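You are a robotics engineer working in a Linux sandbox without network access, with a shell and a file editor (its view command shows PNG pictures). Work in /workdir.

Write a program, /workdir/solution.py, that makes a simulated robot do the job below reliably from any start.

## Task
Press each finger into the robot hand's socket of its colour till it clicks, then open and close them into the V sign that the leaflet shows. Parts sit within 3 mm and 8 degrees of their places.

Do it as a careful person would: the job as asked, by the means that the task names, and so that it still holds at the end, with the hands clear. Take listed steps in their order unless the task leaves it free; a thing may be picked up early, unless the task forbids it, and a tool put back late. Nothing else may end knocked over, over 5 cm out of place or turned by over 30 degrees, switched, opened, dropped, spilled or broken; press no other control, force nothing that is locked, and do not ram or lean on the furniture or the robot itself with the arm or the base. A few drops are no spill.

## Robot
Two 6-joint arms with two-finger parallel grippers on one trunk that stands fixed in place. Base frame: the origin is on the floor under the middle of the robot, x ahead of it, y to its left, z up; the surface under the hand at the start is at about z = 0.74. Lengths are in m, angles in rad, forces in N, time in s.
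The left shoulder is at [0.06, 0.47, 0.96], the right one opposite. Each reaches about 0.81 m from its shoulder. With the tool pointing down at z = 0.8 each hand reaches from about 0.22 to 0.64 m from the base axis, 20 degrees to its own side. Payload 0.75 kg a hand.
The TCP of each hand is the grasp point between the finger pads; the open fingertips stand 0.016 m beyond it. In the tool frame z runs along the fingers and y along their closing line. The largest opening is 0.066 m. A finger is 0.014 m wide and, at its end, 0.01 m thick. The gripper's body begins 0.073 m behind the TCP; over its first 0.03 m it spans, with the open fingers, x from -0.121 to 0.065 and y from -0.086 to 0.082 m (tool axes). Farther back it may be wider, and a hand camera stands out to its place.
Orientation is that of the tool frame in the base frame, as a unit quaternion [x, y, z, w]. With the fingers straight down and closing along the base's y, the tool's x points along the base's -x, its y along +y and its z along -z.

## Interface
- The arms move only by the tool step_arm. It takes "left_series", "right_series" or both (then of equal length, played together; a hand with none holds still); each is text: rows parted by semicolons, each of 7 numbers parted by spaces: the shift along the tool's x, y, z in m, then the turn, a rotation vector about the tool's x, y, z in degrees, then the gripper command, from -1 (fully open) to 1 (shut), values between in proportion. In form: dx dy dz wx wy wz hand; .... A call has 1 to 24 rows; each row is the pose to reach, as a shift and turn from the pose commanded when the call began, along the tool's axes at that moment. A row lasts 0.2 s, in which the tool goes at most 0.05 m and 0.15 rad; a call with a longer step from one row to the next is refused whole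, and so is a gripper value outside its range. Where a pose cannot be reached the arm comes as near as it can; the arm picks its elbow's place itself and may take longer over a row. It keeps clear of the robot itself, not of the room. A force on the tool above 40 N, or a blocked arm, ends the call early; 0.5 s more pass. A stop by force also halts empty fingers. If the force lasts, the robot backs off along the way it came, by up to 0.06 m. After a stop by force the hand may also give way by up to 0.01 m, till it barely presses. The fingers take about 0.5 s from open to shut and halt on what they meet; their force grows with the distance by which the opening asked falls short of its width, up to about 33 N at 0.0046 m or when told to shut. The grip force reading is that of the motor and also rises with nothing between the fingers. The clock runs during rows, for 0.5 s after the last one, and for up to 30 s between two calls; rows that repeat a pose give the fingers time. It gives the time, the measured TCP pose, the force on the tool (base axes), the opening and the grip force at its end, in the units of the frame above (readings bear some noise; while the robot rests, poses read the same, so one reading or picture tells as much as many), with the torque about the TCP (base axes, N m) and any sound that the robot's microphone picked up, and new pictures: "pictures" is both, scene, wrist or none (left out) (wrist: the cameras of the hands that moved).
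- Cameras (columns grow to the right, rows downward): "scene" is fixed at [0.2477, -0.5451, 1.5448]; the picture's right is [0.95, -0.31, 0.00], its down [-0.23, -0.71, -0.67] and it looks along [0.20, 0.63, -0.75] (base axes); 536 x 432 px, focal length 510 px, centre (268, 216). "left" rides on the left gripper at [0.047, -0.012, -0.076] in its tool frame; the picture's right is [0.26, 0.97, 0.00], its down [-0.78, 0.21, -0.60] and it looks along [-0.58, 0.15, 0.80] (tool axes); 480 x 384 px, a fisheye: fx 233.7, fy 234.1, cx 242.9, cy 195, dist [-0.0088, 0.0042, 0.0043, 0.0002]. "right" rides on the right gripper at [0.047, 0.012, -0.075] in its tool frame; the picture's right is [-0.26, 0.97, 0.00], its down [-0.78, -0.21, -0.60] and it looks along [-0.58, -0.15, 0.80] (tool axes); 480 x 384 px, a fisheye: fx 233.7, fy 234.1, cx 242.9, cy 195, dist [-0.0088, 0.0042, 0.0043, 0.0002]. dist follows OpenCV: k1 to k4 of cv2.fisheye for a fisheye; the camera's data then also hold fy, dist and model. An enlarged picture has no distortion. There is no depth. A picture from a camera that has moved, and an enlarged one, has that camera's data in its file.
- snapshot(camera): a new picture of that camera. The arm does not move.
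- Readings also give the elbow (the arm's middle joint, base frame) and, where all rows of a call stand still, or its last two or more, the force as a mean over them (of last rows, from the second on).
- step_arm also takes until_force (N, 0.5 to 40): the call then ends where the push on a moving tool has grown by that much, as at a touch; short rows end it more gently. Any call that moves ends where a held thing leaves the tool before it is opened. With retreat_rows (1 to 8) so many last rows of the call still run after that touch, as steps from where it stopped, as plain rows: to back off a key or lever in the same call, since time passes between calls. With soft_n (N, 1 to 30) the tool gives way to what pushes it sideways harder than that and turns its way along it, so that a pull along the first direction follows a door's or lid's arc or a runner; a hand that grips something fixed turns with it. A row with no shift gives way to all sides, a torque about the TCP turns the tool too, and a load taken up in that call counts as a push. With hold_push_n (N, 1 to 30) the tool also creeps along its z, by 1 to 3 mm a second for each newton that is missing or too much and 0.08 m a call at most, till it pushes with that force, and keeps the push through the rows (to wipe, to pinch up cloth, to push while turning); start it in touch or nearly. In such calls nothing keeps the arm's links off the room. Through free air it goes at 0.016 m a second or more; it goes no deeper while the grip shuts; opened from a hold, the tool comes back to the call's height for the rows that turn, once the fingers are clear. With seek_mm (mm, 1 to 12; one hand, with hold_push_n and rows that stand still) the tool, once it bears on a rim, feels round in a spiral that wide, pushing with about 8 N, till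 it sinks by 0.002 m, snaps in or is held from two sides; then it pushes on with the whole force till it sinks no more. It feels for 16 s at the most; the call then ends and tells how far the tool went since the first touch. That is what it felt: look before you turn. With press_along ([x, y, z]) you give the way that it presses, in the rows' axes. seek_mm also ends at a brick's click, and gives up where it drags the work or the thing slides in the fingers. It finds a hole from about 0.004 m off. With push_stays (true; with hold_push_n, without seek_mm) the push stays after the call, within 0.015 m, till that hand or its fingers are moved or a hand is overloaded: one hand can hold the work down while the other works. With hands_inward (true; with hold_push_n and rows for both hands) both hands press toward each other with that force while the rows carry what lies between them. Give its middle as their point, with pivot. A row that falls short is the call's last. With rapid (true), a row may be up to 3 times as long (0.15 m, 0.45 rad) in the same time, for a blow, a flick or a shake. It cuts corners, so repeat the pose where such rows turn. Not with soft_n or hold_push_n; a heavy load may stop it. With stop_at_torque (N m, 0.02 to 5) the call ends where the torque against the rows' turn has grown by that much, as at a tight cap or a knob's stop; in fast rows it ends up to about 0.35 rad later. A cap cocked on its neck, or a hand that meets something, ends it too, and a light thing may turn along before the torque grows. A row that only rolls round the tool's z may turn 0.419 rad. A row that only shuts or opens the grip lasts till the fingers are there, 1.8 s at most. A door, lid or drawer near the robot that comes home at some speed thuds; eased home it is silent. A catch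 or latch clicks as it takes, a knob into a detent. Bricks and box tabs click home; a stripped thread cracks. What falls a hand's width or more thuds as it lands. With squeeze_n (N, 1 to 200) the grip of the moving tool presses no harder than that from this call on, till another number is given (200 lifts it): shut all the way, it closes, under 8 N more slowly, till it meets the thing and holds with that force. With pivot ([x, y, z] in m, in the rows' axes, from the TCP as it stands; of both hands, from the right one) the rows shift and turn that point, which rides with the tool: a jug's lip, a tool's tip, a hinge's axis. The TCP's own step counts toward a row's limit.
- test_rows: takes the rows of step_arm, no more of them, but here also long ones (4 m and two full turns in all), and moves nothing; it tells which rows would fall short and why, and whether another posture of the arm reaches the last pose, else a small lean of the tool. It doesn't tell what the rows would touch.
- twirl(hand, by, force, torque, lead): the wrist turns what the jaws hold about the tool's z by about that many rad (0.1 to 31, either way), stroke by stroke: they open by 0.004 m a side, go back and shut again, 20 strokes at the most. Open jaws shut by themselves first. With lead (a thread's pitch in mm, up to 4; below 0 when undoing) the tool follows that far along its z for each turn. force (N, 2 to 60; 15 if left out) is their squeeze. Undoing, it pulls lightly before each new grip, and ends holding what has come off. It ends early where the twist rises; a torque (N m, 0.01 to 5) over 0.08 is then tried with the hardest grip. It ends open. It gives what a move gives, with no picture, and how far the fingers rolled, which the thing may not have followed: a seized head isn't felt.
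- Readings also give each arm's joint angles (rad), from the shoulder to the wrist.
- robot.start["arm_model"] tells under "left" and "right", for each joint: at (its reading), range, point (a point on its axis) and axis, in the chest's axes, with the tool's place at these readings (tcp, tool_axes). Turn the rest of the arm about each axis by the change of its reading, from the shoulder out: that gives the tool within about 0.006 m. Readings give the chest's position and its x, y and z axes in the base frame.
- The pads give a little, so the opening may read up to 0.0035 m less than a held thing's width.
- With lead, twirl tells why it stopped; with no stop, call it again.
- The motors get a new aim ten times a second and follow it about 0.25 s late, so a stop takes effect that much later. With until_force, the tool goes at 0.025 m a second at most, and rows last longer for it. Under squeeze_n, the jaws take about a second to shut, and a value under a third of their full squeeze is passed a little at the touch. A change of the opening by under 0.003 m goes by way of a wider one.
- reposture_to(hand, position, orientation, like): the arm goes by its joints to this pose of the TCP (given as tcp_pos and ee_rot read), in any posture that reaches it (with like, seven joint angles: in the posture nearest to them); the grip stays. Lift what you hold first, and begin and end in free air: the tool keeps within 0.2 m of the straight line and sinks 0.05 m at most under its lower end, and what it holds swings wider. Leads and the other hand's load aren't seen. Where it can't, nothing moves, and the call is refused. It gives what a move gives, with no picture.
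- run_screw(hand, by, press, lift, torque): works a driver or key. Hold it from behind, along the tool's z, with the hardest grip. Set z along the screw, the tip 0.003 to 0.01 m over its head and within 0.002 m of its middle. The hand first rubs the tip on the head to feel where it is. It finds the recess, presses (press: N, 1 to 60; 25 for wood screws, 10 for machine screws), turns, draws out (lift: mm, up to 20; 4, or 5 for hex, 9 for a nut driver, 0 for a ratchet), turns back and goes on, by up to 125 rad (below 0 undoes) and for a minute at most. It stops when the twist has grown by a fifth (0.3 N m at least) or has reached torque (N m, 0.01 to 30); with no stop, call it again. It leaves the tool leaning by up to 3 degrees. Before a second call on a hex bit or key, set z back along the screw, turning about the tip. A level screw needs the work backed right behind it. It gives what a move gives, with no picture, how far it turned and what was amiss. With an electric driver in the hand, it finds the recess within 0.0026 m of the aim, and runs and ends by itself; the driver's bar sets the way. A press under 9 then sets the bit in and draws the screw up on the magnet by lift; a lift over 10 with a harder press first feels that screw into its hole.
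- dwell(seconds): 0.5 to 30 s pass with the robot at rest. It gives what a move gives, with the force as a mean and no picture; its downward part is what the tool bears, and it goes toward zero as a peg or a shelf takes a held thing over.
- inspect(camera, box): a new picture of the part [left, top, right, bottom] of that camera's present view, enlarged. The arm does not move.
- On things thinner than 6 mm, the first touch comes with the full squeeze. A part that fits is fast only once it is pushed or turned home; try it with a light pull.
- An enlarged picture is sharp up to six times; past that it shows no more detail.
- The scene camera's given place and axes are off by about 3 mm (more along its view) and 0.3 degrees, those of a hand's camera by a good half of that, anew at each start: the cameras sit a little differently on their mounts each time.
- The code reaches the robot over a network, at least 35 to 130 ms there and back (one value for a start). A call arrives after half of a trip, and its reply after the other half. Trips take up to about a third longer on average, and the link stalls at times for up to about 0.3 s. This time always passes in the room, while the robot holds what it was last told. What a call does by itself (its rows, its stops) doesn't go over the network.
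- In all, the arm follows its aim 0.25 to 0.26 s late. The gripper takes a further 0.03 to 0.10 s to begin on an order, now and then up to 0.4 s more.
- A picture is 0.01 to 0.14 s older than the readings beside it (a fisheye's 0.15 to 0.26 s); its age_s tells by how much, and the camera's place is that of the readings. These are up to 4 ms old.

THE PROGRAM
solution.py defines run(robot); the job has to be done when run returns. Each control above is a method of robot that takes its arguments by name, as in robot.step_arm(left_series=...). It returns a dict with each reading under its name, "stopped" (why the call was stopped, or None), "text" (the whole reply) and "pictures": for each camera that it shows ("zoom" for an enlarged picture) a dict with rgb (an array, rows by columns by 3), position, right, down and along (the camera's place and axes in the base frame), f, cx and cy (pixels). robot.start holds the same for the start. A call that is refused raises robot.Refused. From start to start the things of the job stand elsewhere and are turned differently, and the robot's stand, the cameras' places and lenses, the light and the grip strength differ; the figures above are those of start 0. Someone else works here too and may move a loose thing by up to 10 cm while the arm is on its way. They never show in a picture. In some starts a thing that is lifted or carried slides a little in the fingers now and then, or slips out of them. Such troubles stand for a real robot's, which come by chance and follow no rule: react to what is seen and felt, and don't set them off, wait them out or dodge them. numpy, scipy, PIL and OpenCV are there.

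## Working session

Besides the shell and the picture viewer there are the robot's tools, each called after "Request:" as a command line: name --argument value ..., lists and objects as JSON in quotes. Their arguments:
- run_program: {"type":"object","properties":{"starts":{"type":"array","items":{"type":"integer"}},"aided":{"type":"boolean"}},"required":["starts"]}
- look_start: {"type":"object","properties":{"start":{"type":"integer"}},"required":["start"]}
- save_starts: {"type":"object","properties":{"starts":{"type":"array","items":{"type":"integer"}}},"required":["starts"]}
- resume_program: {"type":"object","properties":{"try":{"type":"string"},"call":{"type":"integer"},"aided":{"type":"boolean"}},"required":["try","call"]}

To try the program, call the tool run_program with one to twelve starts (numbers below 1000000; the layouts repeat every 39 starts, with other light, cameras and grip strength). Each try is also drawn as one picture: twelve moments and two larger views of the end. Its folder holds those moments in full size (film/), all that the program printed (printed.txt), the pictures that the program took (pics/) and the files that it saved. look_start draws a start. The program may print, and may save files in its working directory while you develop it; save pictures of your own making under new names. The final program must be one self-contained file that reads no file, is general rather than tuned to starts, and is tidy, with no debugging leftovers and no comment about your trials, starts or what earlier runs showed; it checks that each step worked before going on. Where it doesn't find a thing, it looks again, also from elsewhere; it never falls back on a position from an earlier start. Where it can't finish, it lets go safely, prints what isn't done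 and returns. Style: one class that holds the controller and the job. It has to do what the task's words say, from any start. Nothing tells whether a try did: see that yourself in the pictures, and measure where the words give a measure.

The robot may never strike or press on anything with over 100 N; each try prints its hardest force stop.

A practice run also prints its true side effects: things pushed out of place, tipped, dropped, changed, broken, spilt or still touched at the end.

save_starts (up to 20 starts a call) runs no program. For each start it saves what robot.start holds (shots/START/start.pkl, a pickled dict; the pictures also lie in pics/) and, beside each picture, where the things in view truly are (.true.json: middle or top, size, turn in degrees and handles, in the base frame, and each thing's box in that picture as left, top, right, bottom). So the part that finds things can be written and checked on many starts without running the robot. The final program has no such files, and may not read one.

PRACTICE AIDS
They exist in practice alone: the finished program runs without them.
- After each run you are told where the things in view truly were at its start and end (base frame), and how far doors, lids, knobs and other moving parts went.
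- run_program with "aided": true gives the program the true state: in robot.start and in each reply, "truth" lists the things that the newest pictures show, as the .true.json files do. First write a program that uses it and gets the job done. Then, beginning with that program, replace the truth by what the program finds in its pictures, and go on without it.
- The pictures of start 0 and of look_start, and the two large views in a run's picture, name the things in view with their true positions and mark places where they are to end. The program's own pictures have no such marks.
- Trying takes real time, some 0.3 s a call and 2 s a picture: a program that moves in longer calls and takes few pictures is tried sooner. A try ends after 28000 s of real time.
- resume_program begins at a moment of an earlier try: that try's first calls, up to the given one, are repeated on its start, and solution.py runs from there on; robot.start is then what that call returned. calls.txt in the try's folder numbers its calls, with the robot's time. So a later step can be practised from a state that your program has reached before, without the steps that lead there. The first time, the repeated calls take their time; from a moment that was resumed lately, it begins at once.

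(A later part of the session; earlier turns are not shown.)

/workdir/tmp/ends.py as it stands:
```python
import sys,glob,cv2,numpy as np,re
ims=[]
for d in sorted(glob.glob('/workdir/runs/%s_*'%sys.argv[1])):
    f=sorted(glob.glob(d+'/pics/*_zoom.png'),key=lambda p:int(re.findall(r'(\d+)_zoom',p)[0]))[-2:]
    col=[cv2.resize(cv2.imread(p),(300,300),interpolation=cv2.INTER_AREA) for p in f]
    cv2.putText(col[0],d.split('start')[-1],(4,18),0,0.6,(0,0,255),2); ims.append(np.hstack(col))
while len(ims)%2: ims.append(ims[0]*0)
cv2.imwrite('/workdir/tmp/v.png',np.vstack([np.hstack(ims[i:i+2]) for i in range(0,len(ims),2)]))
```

View /workdir/tmp/v.png

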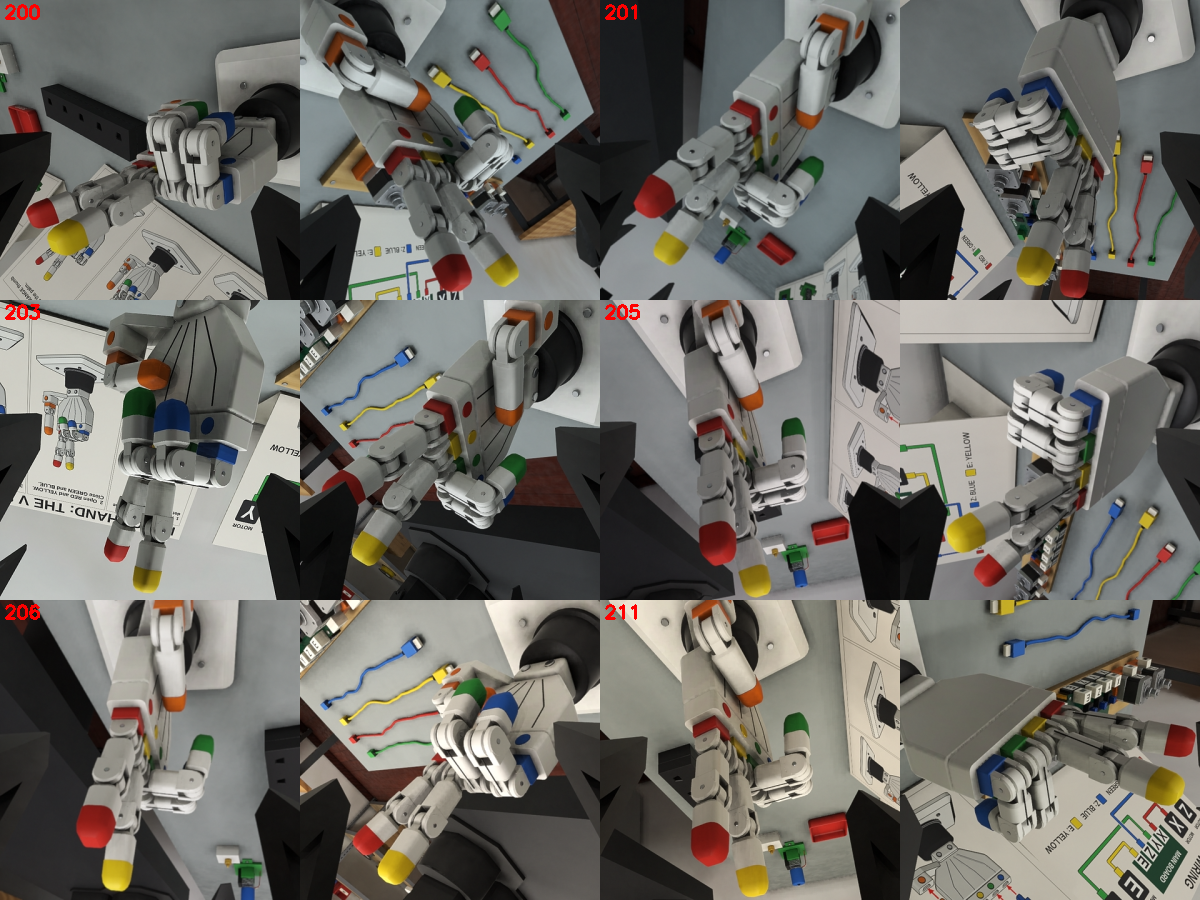

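Request:
run_program --starts '[218,222,224,226,227,231]'

```text
start 218: the program ran to its end; ended at 1506 s after 773 calls; force stops 0; side effects: none; picture: runs/035_start218/film.png
truly, at the start (base frame, m): printed robot hand middle [0.437, 0.122, 0.818], turned -172.0 degrees; printed index finger middle [0.339, -0.079, 0.78], turned -84.0 degrees; printed long finger middle [0.352, -0.217, 0.78], turned -84.0 degrees; printed ring finger middle [0.348, -0.171, 0.78], turned -84.0 degrees; printed little finger middle [0.334, -0.034, 0.78], turned -84.0 degrees; printed thumb middle [0.344, -0.125, 0.78], turned -84.0 degrees; ring finger tip middle [0.347, -0.164, 0.852], turned to 0.0 degrees (shut 0.0, open 95.0); index finger tip middle [0.34, -0.091, 0.85], turned to 0.0 degrees (shut 0.0, open 95.0); thumb tip middle [0.344, -0.125, 0.82], turned to 0.0 degrees (shut 0.0, open 95.0); ring finger link middle [0.348, -0.168, 0.814], turned to 0.0 degrees (shut 0.0, open 95.0); index finger link middle [0.339, -0.083, 0.814], turned to 0.0 degrees (shut 0.0, open 95.0); little finger link middle [0.316, -0.035, 0.795], turned to 85.0 degrees (shut 0.0, open 95.0); long finger link middle [0.329, -0.219, 0.795], turned to 85.0 degrees (shut 0.0, open 95.0); little finger tip middle [0.298, -0.039, 0.782], turned to 85.0 degrees (shut 0.0, open 95.0); long finger tip middle [0.304, -0.223, 0.777], turned to 85.0 degrees (shut 0.0, open 95.0); finger holder middle [0.352, -0.124, 0.758], turned -84.0 degrees
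truly, at the end (base frame, m): printed robot hand middle [0.438, 0.124, 0.818], turned -171.0 degrees; printed index finger middle [0.403, 0.119, 0.9], turned -171.0 degrees; printed long finger middle [0.427, 0.122, 0.9], turned -171.0 degrees; printed ring finger middle [0.451, 0.126, 0.9], turned -171.0 degrees; printed little finger middle [0.475, 0.13, 0.9], turned -172.0 degrees; printed thumb middle [0.372, 0.138, 0.838], turned -171.0 degrees; heater cover middle [0.456, -0.53, 0.818], turned -90.0 degrees; new nozzle middle [0.416, -0.405, 0.766], turned 90.0 degrees; index finger tip middle [0.392, 0.117, 0.97], turned to 0.2 degrees (shut 0.0, open 95.0); nozzle block middle [0.416, -0.405, 0.753], turned -90.0 degrees; ring finger tip middle [0.442, 0.17, 0.903], turned to 84.8 degrees (shut 0.0, open 95.0); long finger tip middle [0.435, 0.125, 0.978], turned to 3.1 degrees (shut 0.0, open 95.0); green plug middle [0.341, 0.336, 0.746], turned -180.0 degrees; red plug middle [0.386, 0.363, 0.746], turned -180.0 degrees; index finger link middle [0.399, 0.118, 0.934], turned to 0.3 degrees (shut 0.0, open 95.0); ring finger link middle [0.448, 0.146, 0.917], turned to 82.4 degrees (shut 0.0, open 95.0)
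truly, parts that move: ring finger tip turns from 0 (shut) to 95 (open) degrees: 0 at the start, 0 to 84.8 on the way, 84.8 at the end; index finger tip turns from 0 (shut) to 95 (open) degrees: 0 at the start, 0 to 0.2 on the way, 0.2 at the end; thumb tip turns from 0 (shut) to 95 (open) degrees: 0 at the start, 0 to 86.5 on the way, 86.5 at the end; ring finger link turns from 0 (shut) to 95 (open) degrees: 0 at the start, 0 to 82.4 on the way, 82.4 at the end; index finger link turns from 0 (shut) to 95 (open) degrees: 0 at the start, 0 to 0.3 on the way, 0.3 at the end; little finger link turns from 0 (shut) to 95 (open) degrees: 85 at the start, 85 to 87.9 on the way, 87.9 at the end; long finger link turns from 0 (shut) to 95 (open) degrees: 85 at the start, -0 to 86.9 on the way, 0 at the end; little finger tip turns from 0 (shut) to 95 (open) degrees: 85 at the start, 84.8 to 85 on the way, 84.8 at the end
The hand shows the V sign.

start 222: the program ran to its end; ended at 1423 s after 761 calls; force stops 0; side effects: none; picture: runs/035_start222/film.png
truly, at the start (base frame, m): printed robot hand middle [0.391, 0.064, 0.818], turned -145.0 degrees; printed index finger middle [0.504, -0.158, 0.78], turned -89.0 degrees; printed long finger middle [0.505, -0.296, 0.78], turned -89.0 degrees; printed ring finger middle [0.505, -0.25, 0.78], turned -89.0 degrees; printed little finger middle [0.503, -0.112, 0.78], turned -89.0 degrees; printed thumb middle [0.504, -0.204, 0.78], turned -89.0 degrees; ring finger tip middle [0.505, -0.243, 0.852], turned to 0.0 degrees (shut 0.0, open 95.0); index finger tip middle [0.504, -0.17, 0.85], turned to 0.0 degrees (shut 0.0, open 95.0); ring finger link middle [0.505, -0.247, 0.814], turned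 to 0.0 degrees (shut 0.0, open 95.0); thumb tip middle [0.504, -0.204, 0.82], turned to 0.0 degrees (shut 0.0, open 95.0); long finger link middle [0.482, -0.296, 0.795], turned to 85.0 degrees (shut 0.0, open 95.0); index finger link middle [0.504, -0.162, 0.814], turned to 0.0 degrees (shut 0.0, open 95.0); long finger tip middle [0.457, -0.298, 0.777], turned to 85.0 degrees (shut 0.0, open 95.0); little finger link middle [0.485, -0.112, 0.795], turned to 85.0 degrees (shut 0.0, open 95.0); finger holder middle [0.512, -0.204, 0.758], turned -89.0 degrees; little finger tip middle [0.466, -0.114, 0.782], turned to 85.0 degrees (shut 0.0, open 95.0)
truly, at the end (base frame, m): printed robot hand middle [0.391, 0.065, 0.818], turned -143.0 degrees; printed index finger middle [0.363, 0.045, 0.9], turned -143.0 degrees; printed long finger middle [0.382, 0.059, 0.9], turned -143.0 degrees; printed ring finger middle [0.401, 0.073, 0.9], turned -143.0 degrees; printed little finger middle [0.421, 0.088, 0.9], turned -144.0 degrees; printed thumb middle [0.326, 0.047, 0.838], turned -143.0 degrees; heater cover middle [0.406, -0.58, 0.818], turned -90.0 degrees; new nozzle middle [0.366, -0.455, 0.766], turned 90.0 degrees; nozzle block middle [0.366, -0.455, 0.753], turned -90.0 degrees; red plug middle [0.336, 0.312, 0.746], turned 180.0 degrees; green plug middle [0.291, 0.285, 0.746], turned 180.0 degrees; little finger tip middle [0.398, 0.116, 0.903], turned to 85.1 degrees (shut 0.0, open 95.0); yellow plug middle [0.381, 0.277, 0.746], turned 180.0 degrees; ring finger tip middle [0.374, 0.107, 0.901], turned to 86.3 degrees (shut 0.0, open 95.0); blue plug middle [0.426, 0.302, 0.746], turned 180.0 degrees; scrap tray middle [0.506, -0.455, 0.751], turned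 -90.0 degrees
truly, parts that move: ring finger tip turns from 0 (shut) to 95 (open) degrees: 0 at the start, 0 to 86.3 on the way, 86.3 at the end; index finger tip turns from 0 (shut) to 95 (open) degrees: 0 at the start, 0 to 1.8 on the way, 1.3 at the end; ring finger link turns from 0 (shut) to 95 (open) degrees: 0 at the start, 0 to 85.1 on the way, 85.1 at the end; thumb tip turns from 0 (shut) to 95 (open) degrees: 0 at the start, 0 to 87.9 on the way, 87.9 at the end; long finger link turns from 0 (shut) to 95 (open) degrees: 85 at the start, -0 to 87.4 on the way, 0 at the end; index finger link turns from 0 (shut) to 95 (open) degrees: 0 at the start, 0 to 0.2 on the way, 0.2 at the end; long finger tip turns from 0 (shut) to 95 (open) degrees: 85 at the start, 1.3 to 85.1 on the way, 1.3 at the end; little finger link turns from 0 (shut) to 95 (open) degrees: 85 at the start, 84.9 to 86.2 on the way, 86.2 at the end
The hand shows the V sign.

start 224: the program ran to its end; ended at 1313 s after 767 calls; force stops 0; side effects: none; picture: runs/035_start224/film.png
truly, at the start (base frame, m): printed robot hand middle [0.434, 0.048, 0.818], turned -17.0 degrees; printed index finger middle [0.395, -0.167, 0.78], turned -104.0 degrees; printed long finger middle [0.361, -0.301, 0.78], turned -104.0 degrees; printed ring finger middle [0.373, -0.256, 0.78], turned -104.0 degrees; printed little finger middle [0.406, -0.122, 0.78], turned -104.0 degrees; printed thumb middle [0.384, -0.212, 0.78], turned -104.0 degrees; ring finger tip middle [0.374, -0.25, 0.852], turned to 0.0 degrees (shut 0.0, open 95.0); index finger tip middle [0.392, -0.179, 0.85], turned to 0.0 degrees (shut 0.0, open 95.0); thumb tip middle [0.384, -0.212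, 0.82], turned to 0.0 degrees (shut 0.0, open 95.0); ring finger link middle [0.373, -0.254, 0.814], turned to 0.0 degrees (shut 0.0, open 95.0); index finger link middle [0.394, -0.171, 0.814], turned to 0.0 degrees (shut 0.0, open 95.0); long finger link middle [0.339, -0.295, 0.795], turned to 85.0 degrees (shut 0.0, open 95.0); long finger tip middle [0.314, -0.291, 0.777], turned to 85.0 degrees (shut 0.0, open 95.0); little finger link middle [0.389, -0.118, 0.795], turned to 85.0 degrees (shut 0.0, open 95.0); little finger tip middle [0.37, -0.115, 0.782], turned to 85.0 degrees (shut 0.0, open 95.0); finger holder middle [0.392, -0.214, 0.758], turned -104.0 degrees
truly, at the end (base frame, m): printed robot hand middle [0.434, 0.044, 0.818], turned -13.0 degrees; printed index finger middle [0.468, 0.036, 0.9], turned -14.0 degrees; printed long finger middle [0.445, 0.042, 0.9], turned -13.0 degrees; printed ring finger middle [0.421, 0.047, 0.9], turned -14.0 degrees; printed little finger middle [0.398, 0.053, 0.9], turned -13.0 degrees; printed thumb middle [0.49, 0.006, 0.838], turned -13.0 degrees; heater cover middle [0.406, -0.58, 0.818], turned -90.0 degrees; new nozzle middle [0.366, -0.455, 0.766], turned 90.0 degrees; nozzle block middle [0.366, -0.455, 0.753], turned -90.0 degrees; red plug middle [0.336, 0.313, 0.746], turned -180.0 degrees; green plug middle [0.291, 0.286, 0.746], turned -180.0 degrees; yellow plug middle [0.381, 0.278, 0.746], turned -180.0 degrees; blue plug middle [0.426, 0.303, 0.746], turned -180.0 degrees; scrap tray middle [0.506, -0.455, 0.751], turned -90.0 degrees; finger holder middle [0.39, -0.218, 0.758], turned -105.0 degrees; long finger tip middle [0.437, 0.043, 0.978], turned to 2.1 degrees (shut 0.0, open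 95.0)
truly, parts that move: ring finger tip turns from 0 (shut) to 95 (open) degrees: 0 at the start, 0 to 84.8 on the way, 84.8 at the end; index finger tip turns from 0 (shut) to 95 (open) degrees: 0 at the start, 0 to 0.4 on the way, 0.1 at the end; thumb tip turns from 0 (shut) to 95 (open) degrees: 0 at the start, 0 to 86.2 on the way, 86.2 at the end; ring finger link turns from 0 (shut) to 95 (open) degrees: 0 at the start, 0 to 83.6 on the way, 83.6 at the end; index finger link turns from 0 (shut) to 95 (open) degrees: 0 at the start, 0 to 1.6 on the way, 1.6 at the end; long finger link turns from 0 (shut) to 95 (open) degrees: 85 at the start, -0 to 85.9 on the way, 0 at the end; long finger tip turns from 0 (shut) to 95 (open) degrees: 85 at the start, 2 to 85.1 on the way, 2.1 at the end; little finger link turns from 0 (shut) to 95 (open) degrees: 85 at the start, 84.3 to 86.4 on the way, 86.4 at the end
The hand shows the V sign.

start 226: the program ran to its end; ended at 1791 s after 807 calls; force stops 0; side effects: none; picture: runs/035_start226/film.png
truly, at the start (base frame, m): printed robot hand middle [0.446, 0.124, 0.818], turned 154.0 degrees; printed index finger middle [0.497, -0.09, 0.78], turned -103.0 degrees; printed long finger middle [0.465, -0.224, 0.78], turned -103.0 degrees; printed ring finger middle [0.476, -0.18, 0.78], turned -103.0 degrees; printed little finger middle [0.508, -0.045, 0.78], turned -103.0 degrees; printed thumb middle [0.487, -0.135, 0.78], turned -103.0 degrees; ring finger tip middle [0.478, -0.173, 0.852], turned to 0.0 degrees (shut 0.0, open 95.0); index finger tip middle [0.495, -0.102, 0.85], turned to 0.0 degrees (shut 0.0, open 95.0); thumb tip middle [0.487, -0.135, 0.82], turned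 to 0.0 degrees (shut 0.0, open 95.0); ring finger link middle [0.477, -0.177, 0.814], turned to 0.0 degrees (shut 0.0, open 95.0); long finger link middle [0.442, -0.219, 0.795], turned to 85.0 degrees (shut 0.0, open 95.0); long finger tip middle [0.418, -0.215, 0.777], turned to 85.0 degrees (shut 0.0, open 95.0); index finger link middle [0.496, -0.094, 0.814], turned to 0.0 degrees (shut 0.0, open 95.0); little finger link middle [0.49, -0.041, 0.795], turned to 85.0 degrees (shut 0.0, open 95.0); little finger tip middle [0.472, -0.038, 0.782], turned to 85.0 degrees (shut 0.0, open 95.0); finger holder middle [0.495, -0.137, 0.758], turned -103.0 degrees
truly, at the end (base frame, m): printed robot hand middle [0.375, 0.129, 0.818], turned -180.0 degrees; printed index finger middle [0.34, 0.129, 0.9], turned -179.0 degrees; printed long finger middle [0.364, 0.129, 0.9], turned -179.0 degrees; printed ring finger middle [0.388, 0.129, 0.9], turned -179.0 degrees; printed little finger middle [0.412, 0.129, 0.9], turned 179.0 degrees; printed thumb middle [0.312, 0.153, 0.838], turned -179.0 degrees; index finger tip middle [0.328, 0.129, 0.97], turned to 1.3 degrees (shut 0.0, open 95.0); heater cover middle [0.456, -0.58, 0.818], turned -90.0 degrees; long finger tip middle [0.372, 0.13, 0.978], turned to 1.7 degrees (shut 0.0, open 95.0); ring finger tip middle [0.386, 0.173, 0.902], turned to 84.3 degrees (shut 0.0, open 95.0); new nozzle middle [0.416, -0.455, 0.766], turned 90.0 degrees; index finger link middle [0.336, 0.129, 0.934], turned to 0.2 degrees (shut 0.0, open 95.0); ring finger link middle [0.388, 0.15, 0.916], turned to 83.9 degrees (shut 0.0, open 95.0); little finger tip middle [0.411, 0.165, 0.901], turned to 84.7 degrees (shut 0.0, open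 95.0); long finger link middle [0.367, 0.129, 0.937], turned to 0.0 degrees (shut 0.0, open 95.0); nozzle block middle [0.416, -0.455, 0.753], turned -90.0 degrees
truly, parts that move: ring finger tip turns from 0 (shut) to 95 (open) degrees: 0 at the start, 0 to 84.3 on the way, 84.3 at the end; index finger tip turns from 0 (shut) to 95 (open) degrees: 0 at the start, 0 to 1.4 on the way, 1.3 at the end; thumb tip turns from 0 (shut) to 95 (open) degrees: 0 at the start, 0 to 85.4 on the way, 85.4 at the end; ring finger link turns from 0 (shut) to 95 (open) degrees: 0 at the start, 0 to 83.9 on the way, 83.9 at the end; long finger link turns from 0 (shut) to 95 (open) degrees: 85 at the start, -0 to 86.5 on the way, 0 at the end; long finger tip turns from 0 (shut) to 95 (open) degrees: 85 at the start, 1.7 to 85.3 on the way, 1.7 at the end; index finger link turns from 0 (shut) to 95 (open) degrees: 0 at the start, 0 to 0.6 on the way, 0.2 at the end; little finger link turns from 0 (shut) to 95 (open) degrees: 85 at the start, 85 to 89.1 on the way, 89.1 at the end
Setback: the left camera doesn't find the hand
Setback: the left camera doesn't find the right
Setback: the left arm doesn't settle on its mark
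The hand shows the V sign.

start 227: the program ran to its end; ended at 1315 s after 675 calls; force stops 0; side effects: none; picture: runs/035_start227/film.png
truly, at the start (base frame, m): printed robot hand middle [0.424, 0.028, 0.818], turned 37.0 degrees; printed index finger middle [0.326, -0.22, 0.78], turned -87.0 degrees; printed long finger middle [0.333, -0.358, 0.78], turned -87.0 degrees; printed ring finger middle [0.331, -0.312, 0.78], turned -87.0 degrees; printed little finger middle [0.323, -0.174, 0.78], turned -87.0 degrees; printed thumb middle [0.329, -0.266, 0.78], turned -87.0 degrees; ring finger tip middle [0.331, -0.305, 0.852], turned to 0.0 degrees (shut 0.0, open 95.0); index finger tip middle [0.327, -0.232, 0.85], turned to 0.0 degrees (shut 0.0, open 95.0); ring finger link middle [0.331, -0.31, 0.814], turned to 0.0 degrees (shut 0.0, open 95.0); thumb tip middle [0.329, -0.266, 0.82], turned to 0.0 degrees (shut 0.0, open 95.0); long finger link middle [0.31, -0.359, 0.795], turned to 85.0 degrees (shut 0.0, open 95.0); index finger link middle [0.326, -0.224, 0.814], turned to 0.0 degrees (shut 0.0, open 95.0); long finger tip middle [0.285, -0.362, 0.777], turned to 85.0 degrees (shut 0.0, open 95.0); finger holder middle [0.337, -0.266, 0.758], turned -87.0 degrees; little finger link middle [0.306, -0.175, 0.795], turned to 85.0 degrees (shut 0.0, open 95.0); little finger tip middle [0.287, -0.178, 0.782], turned to 85.0 degrees (shut 0.0, open 95.0)
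truly, at the end (base frame, m): printed robot hand middle [0.403, 0.03, 0.818], turned -58.0 degrees; printed index finger middle [0.421, 0.0, 0.9], turned -58.0 degrees; printed long finger middle [0.408, 0.02, 0.9], turned -59.0 degrees; printed ring finger middle [0.396, 0.041, 0.9], turned -59.0 degrees; printed little finger middle [0.383, 0.061, 0.9], turned -58.0 degrees; printed thumb middle [0.415, -0.036, 0.838], turned -58.0 degrees; new nozzle middle [0.316, -0.505, 0.766], turned 90.0 degrees; heater cover middle [0.356, -0.63, 0.818], turned -90.0 degrees; nozzle block middle [0.316, -0.505, 0.753], turned -90.0 degrees; finger holder middle [0.335, -0.268, 0.758], turned -86.0 degrees; scrap tray middle [0.456, -0.505, 0.751], turned -90.0 degrees; red plug middle [0.286, 0.262, 0.746], turned 180.0 degrees; blue plug middle [0.376, 0.252, 0.746], turned 180.0 degrees; green plug middle [0.241, 0.235, 0.746], turned 180.0 degrees; yellow plug middle [0.331, 0.227, 0.746], turned 180.0 degrees; little finger link middle [0.369, 0.052, 0.915], turned to 87.9 degrees (shut 0.0, open 95.0)
truly, parts that move: ring finger tip turns from 0 (shut) to 95 (open) degrees: 0 at the start, 0 to 92.7 on the way, 92.7 at the end; index finger tip turns from 0 (shut) to 95 (open) degrees: 0 at the start, 0 to 0.5 on the way, 0.1 at the end; ring finger link turns from 0 (shut) to 95 (open) degrees: 0 at the start, 0 to 83.1 on the way, 83.1 at the end; thumb tip turns from 0 (shut) to 95 (open) degrees: 0 at the start, 0 to 84.2 on the way, 84.2 at the end; long finger link turns from 0 (shut) to 95 (open) degrees: 85 at the start, 0.5 to 85.5 on the way, 0.5 at the end; index finger link turns from 0 (shut) to 95 (open) degrees: 0 at the start, 0 to 1.7 on the way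, 1.7 at the end; long finger tip turns from 0 (shut) to 95 (open) degrees: 85 at the start, 3.6 to 86 on the way, 3.7 at the end; little finger link turns from 0 (shut) to 95 (open) degrees: 85 at the start, 84.9 to 87.9 on the way, 87.9 at the end
The hand shows the V sign.

start 231: the program ran to its end; ended at 1506 s after 863 calls; force stops 0; side effects: none; picture: runs/035_start231/film.png
truly, at the start (base frame, m): printed robot hand middle [0.373, 0.103, 0.818], turned 174.0 degrees; printed index finger middle [0.52, -0.107, 0.78], turned -72.0 degrees; printed long finger middle [0.563, -0.238, 0.78], turned -72.0 degrees; printed ring finger middle [0.549, -0.194, 0.78], turned -72.0 degrees; printed little finger middle [0.506, -0.063, 0.78], turned -72.0 degrees; printed thumb middle [0.535, -0.151, 0.78], turned -72.0 degrees; ring finger tip middle [0.547, -0.188, 0.852], turned to 0.0 degrees (shut 0.0, open 95.0); index finger tip middle [0.524, -0.118, 0.85], turned to 0.0 degrees (shut 0.0, open 95.0); thumb tip middle [0.535, -0.151, 0.82], turned to 0.0 degrees (shut 0.0, open 95.0); ring finger link middle [0.548, -0.192, 0.814], turned to 0.0 degrees (shut 0.0, open 95.0); index finger link middle [0.522, -0.111, 0.814], turned to 0.0 degrees (shut 0.0, open 95.0); long finger link middle [0.541, -0.245, 0.795], turned to 85.0 degrees (shut 0.0, open 95.0); long finger tip middle [0.518, -0.255, 0.777], turned to 85.0 degrees (shut 0.0, open 95.0); little finger link middle [0.489, -0.069, 0.795], turned to 85.0 degrees (shut 0.0, open 95.0); little finger tip middle [0.472, -0.076, 0.782], turned to 85.0 degrees (shut 0.0, open 95.0); yellow plug middle [0.381, 0.278, 0.746], turned -180.0 degrees
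truly, at the end (base frame, m): printed robot hand middle [0.374, 0.104, 0.818], turned -162.0 degrees; printed index finger middle [0.341, 0.093, 0.9], turned -162.0 degrees; printed long finger middle [0.364, 0.101, 0.9], turned -161.0 degrees; printed ring finger middle [0.387, 0.108, 0.9], turned -161.0 degrees; printed little finger middle [0.409, 0.116, 0.9], turned -162.0 degrees; printed thumb middle [0.307, 0.107, 0.838], turned -161.0 degrees; heater cover middle [0.406, -0.58, 0.818], turned -90.0 degrees; new nozzle middle [0.366, -0.455, 0.766], turned 90.0 degrees; nozzle block middle [0.366, -0.455, 0.753], turned -90.0 degrees; ring finger tip middle [0.371, 0.15, 0.903], turned to 85.8 degrees (shut 0.0, open 95.0); little finger tip middle [0.397, 0.149, 0.902], turned to 84.9 degrees (shut 0.0, open 95.0); long finger tip middle [0.371, 0.104, 0.978], turned to 1.5 degrees (shut 0.0, open 95.0); ring finger link middle [0.38, 0.128, 0.917], turned to 82.5 degrees (shut 0.0, open 95.0); little finger link middle [0.404, 0.132, 0.915], turned to 88.3 degrees (shut 0.0, open 95.0); red plug middle [0.336, 0.313, 0.746], turned -180.0 degrees; index finger tip middle [0.329, 0.091, 0.97], turned to 0.0 degrees (shut 0.0, open 95.0)
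truly, parts that move: ring finger tip turns from 0 (shut) to 95 (open) degrees: 0 at the start, 0 to 85.8 on the way, 85.8 at the end; index finger tip turns from 0 (shut) to 95 (open) degrees: 0 at the start, 0 to 0.6 on the way, 0 at the end; thumb tip turns from 0 (shut) to 95 (open) degrees: 0 at the start, 0 to 85.6 on the way, 85.6 at the end; ring finger link turns from 0 (shut) to 95 (open) degrees: 0 at the start, 0 to 82.5 on the way, 82.5 at the end; index finger link turns from 0 (shut) to 95 (open) degrees: 0 at the start, 0 to 1.3 on the way, 1.3 at the end; long finger link turns from 0 (shut) to 95 (open) degrees: 85 at the start, -0 to 86.4 on the way, 0 at the end; long finger tip turns from 0 (shut) to 95 (open) degrees: 85 at the start, 1.5 to 85.3 on the way, 1.5 at the end; little finger link turns from 0 (shut) to 95 (open) degrees: 85 at the start, 85 to 88.3 on the way, 88.3 at the end
The hand shows the V sign.
```

```bash
cd /workdir && python tmp/ends.py 035
```

```text
(no output)
```

View /workdir/tmp/v.png

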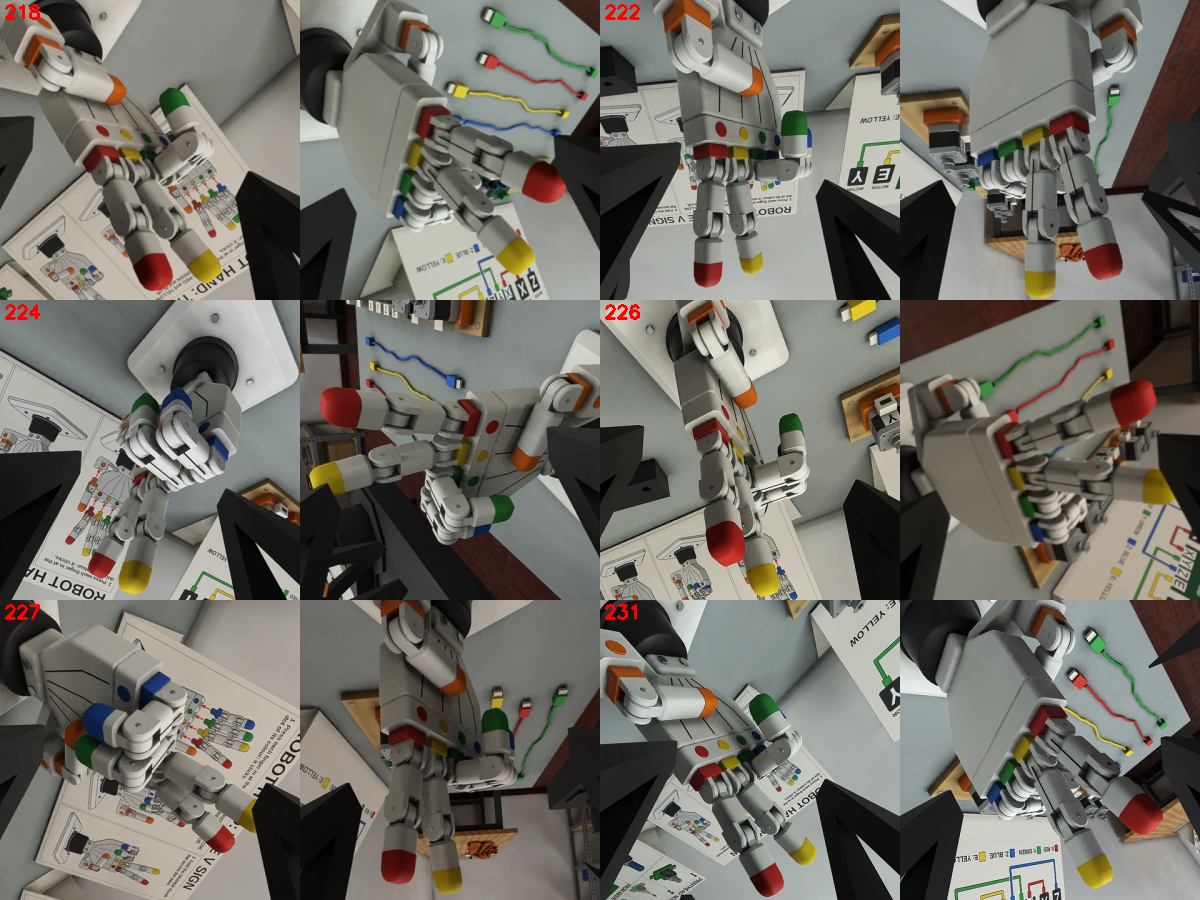

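```bash
cd /workdir && d=runs/035_start226; grep -n snapshot $d/calls.txt; awk '{t=$2; if (t-p>18) printf "%s:%s(+%d) ",$1,$4,t-p; p=t}' $d/calls.txt; echo; ls $d/pics | grep -c png; ls $d/pics | grep -v zoom | head -20; ls $d/film
```

```text
3:3 4.9 s snapshot
5:5 15.4 s snapshot
74:74 223.1 s snapshot
18:step_arm(+34) 83:step_arm(+34) 345:step_arm(+28) 443:step_arm(+21) 
321
000_left.json
000_left.png
000_right.json
000_right.png
000_scene.json
000_scene.png
003_left.json
003_left.png
006_right.json
006_right.png
095_left.json
095_left.png
00_0s.png
01_55s.png
02_120s.png
03_199s.png
04_320s.png
05_446s.png
06_619s.png
07_851s.png
08_1112s.png
09_1367s.png
10_1604s.png
11_1791s.png
```

View /workdir/runs/035_start226/film.png

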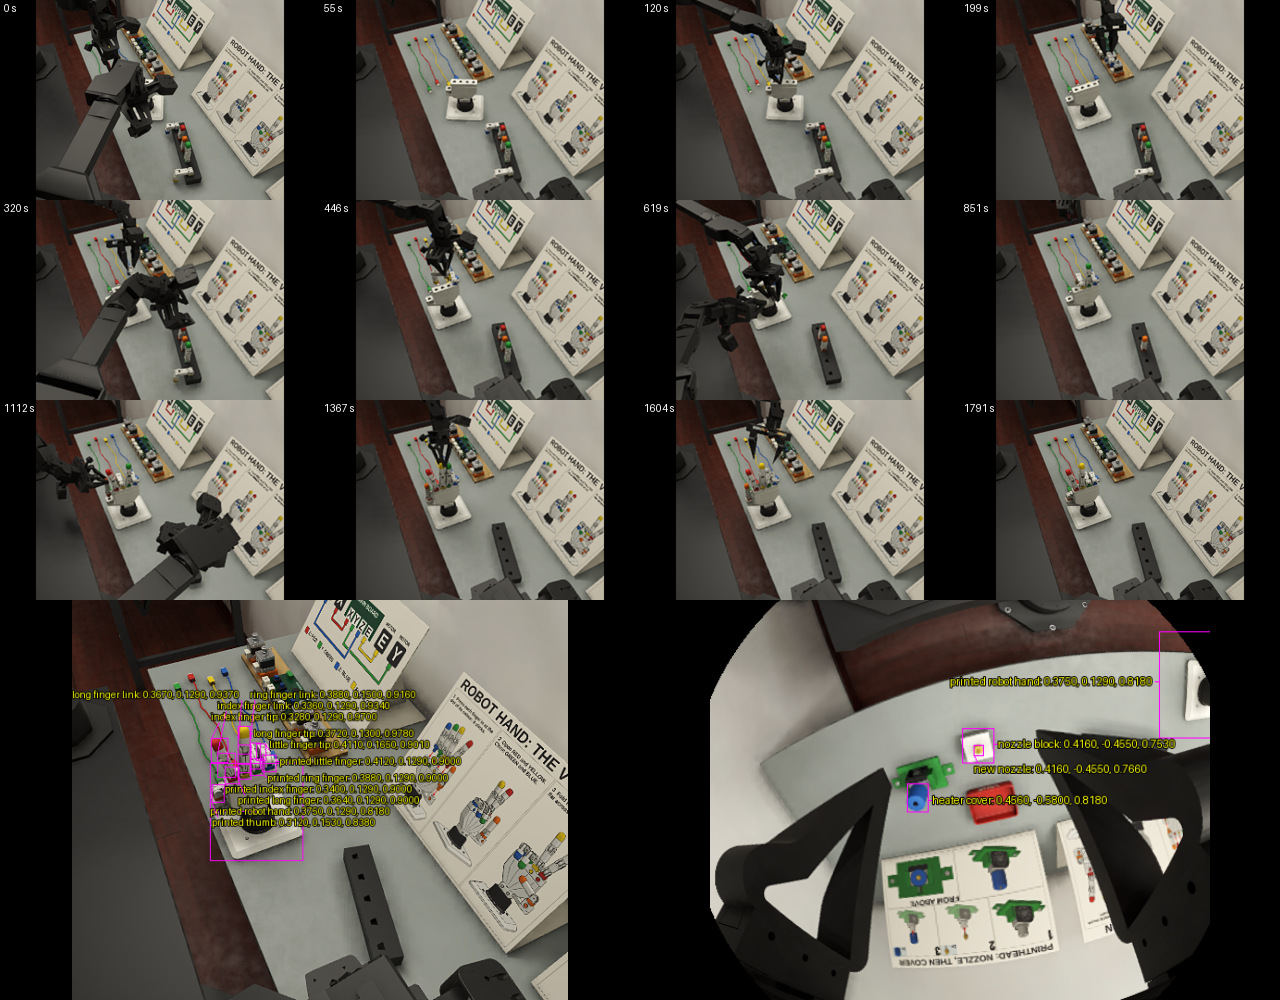

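```bash
cd /workdir && d=runs/035_start226; ls $d/pics | grep png | sed 's/_zoom.png//' | awk '$1+0>50 && $1+0<125 || $1+0>340 && $1+0<510' | tr '\n' ' '; echo; sed -n '52,84p;318,346p;415,444p' $d/calls.txt | awk '{printf "%s:%s%s ",$1,substr($4,1,4),int($2)}'
```

```text
058 064 067 069 070 072 074 078 080 085 094 095_left.png 096 100 101 103 104 105 111 114 116 117 118 120 351 353 355 356 359 361 364 366 369 374 383 386 387 395 399 401 403 404 406 408 413 421 423 425 426 427 429 435 436 437 439 440 444 445 447 448 450 451 455 456 465 467 469 470 472 476 479 482 484 487 489 493 499 501 503 504 506 509 
52:insp167 53:insp167 54:step169 55:insp169 56:step171 57:insp171 58:step172 59:step174 60:insp174 61:step177 62:insp177 63:step186 64:step191 65:step193 66:insp193 67:step198 68:step204 69:step208 70:step214 71:step218 72:step220 73:insp220 74:snap223 75:insp233 76:step242 77:step245 78:insp245 79:insp249 80:insp251 81:insp252 82:insp254 83:step288 84:step293 318:insp752 319:step754 320:insp754 321:step756 322:step757 323:insp758 324:step759 325:insp759 326:step765 327:insp765 328:step767 329:step772 330:step777 331:step780 332:insp780 333:step783 334:step788 335:step792 336:step795 337:step800 338:step805 339:step806 340:insp806 341:step814 342:step816 343:insp817 344:insp818 345:step846 346:step850 415:step977 416:step981 417:step982 418:step988 419:insp988 420:step991 421:insp991 422:step993 423:insp993 424:insp994 425:step996 426:insp996 427:step999 428:step999 429:insp1000 430:step1001 431:step1002 432:insp1002 433:step1004 434:step1005 435:insp1005 436:step1007 437:insp1007 438:step1009 439:step1011 440:insp1011 441:step1013 442:insp1013 443:step1034 444:step1039 
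```

```bash
cd /workdir && cat > tmp/pics.py <<'EOF'
import sys,glob,cv2,numpy as np,re
d=glob.glob('/workdir/runs/%s*'%sys.argv[1])[0]
f=[p for p in sorted(glob.glob(d+'/pics/*.png'),key=lambda p:int(re.findall(r'/(\d+)_\w+.png',p)[0])) if '/000_' not in p]
c=[int(l.split()[0]) for l in open(d+'/calls.txt') if 'inspect' in l or 'snapshot' in l]
assert len(f)==len(c),(len(f),len(c))
m=dict(zip(c,f)); ims=[]
for k in eval(sys.argv[2]):
    if k in m:
        im=cv2.resize(cv2.imread(m[k]),(300,300),interpolation=cv2.INTER_AREA); cv2.putText(im,str(k),(4,18),0,0.6,(0,0,255),2); ims.append(im)
while len(ims)%4: ims.append(ims[0]*0)
cv2.imwrite('/workdir/tmp/v.png',np.vstack([np.hstack(ims[i:i+4]) for i in range(0,len(ims),4)]))
EOF
python tmp/pics.py 035_start226 "[60,62,66,73,74,75,325,327,332,340,343,344]+list(range(395,412))"
```

```text
(no output)
```

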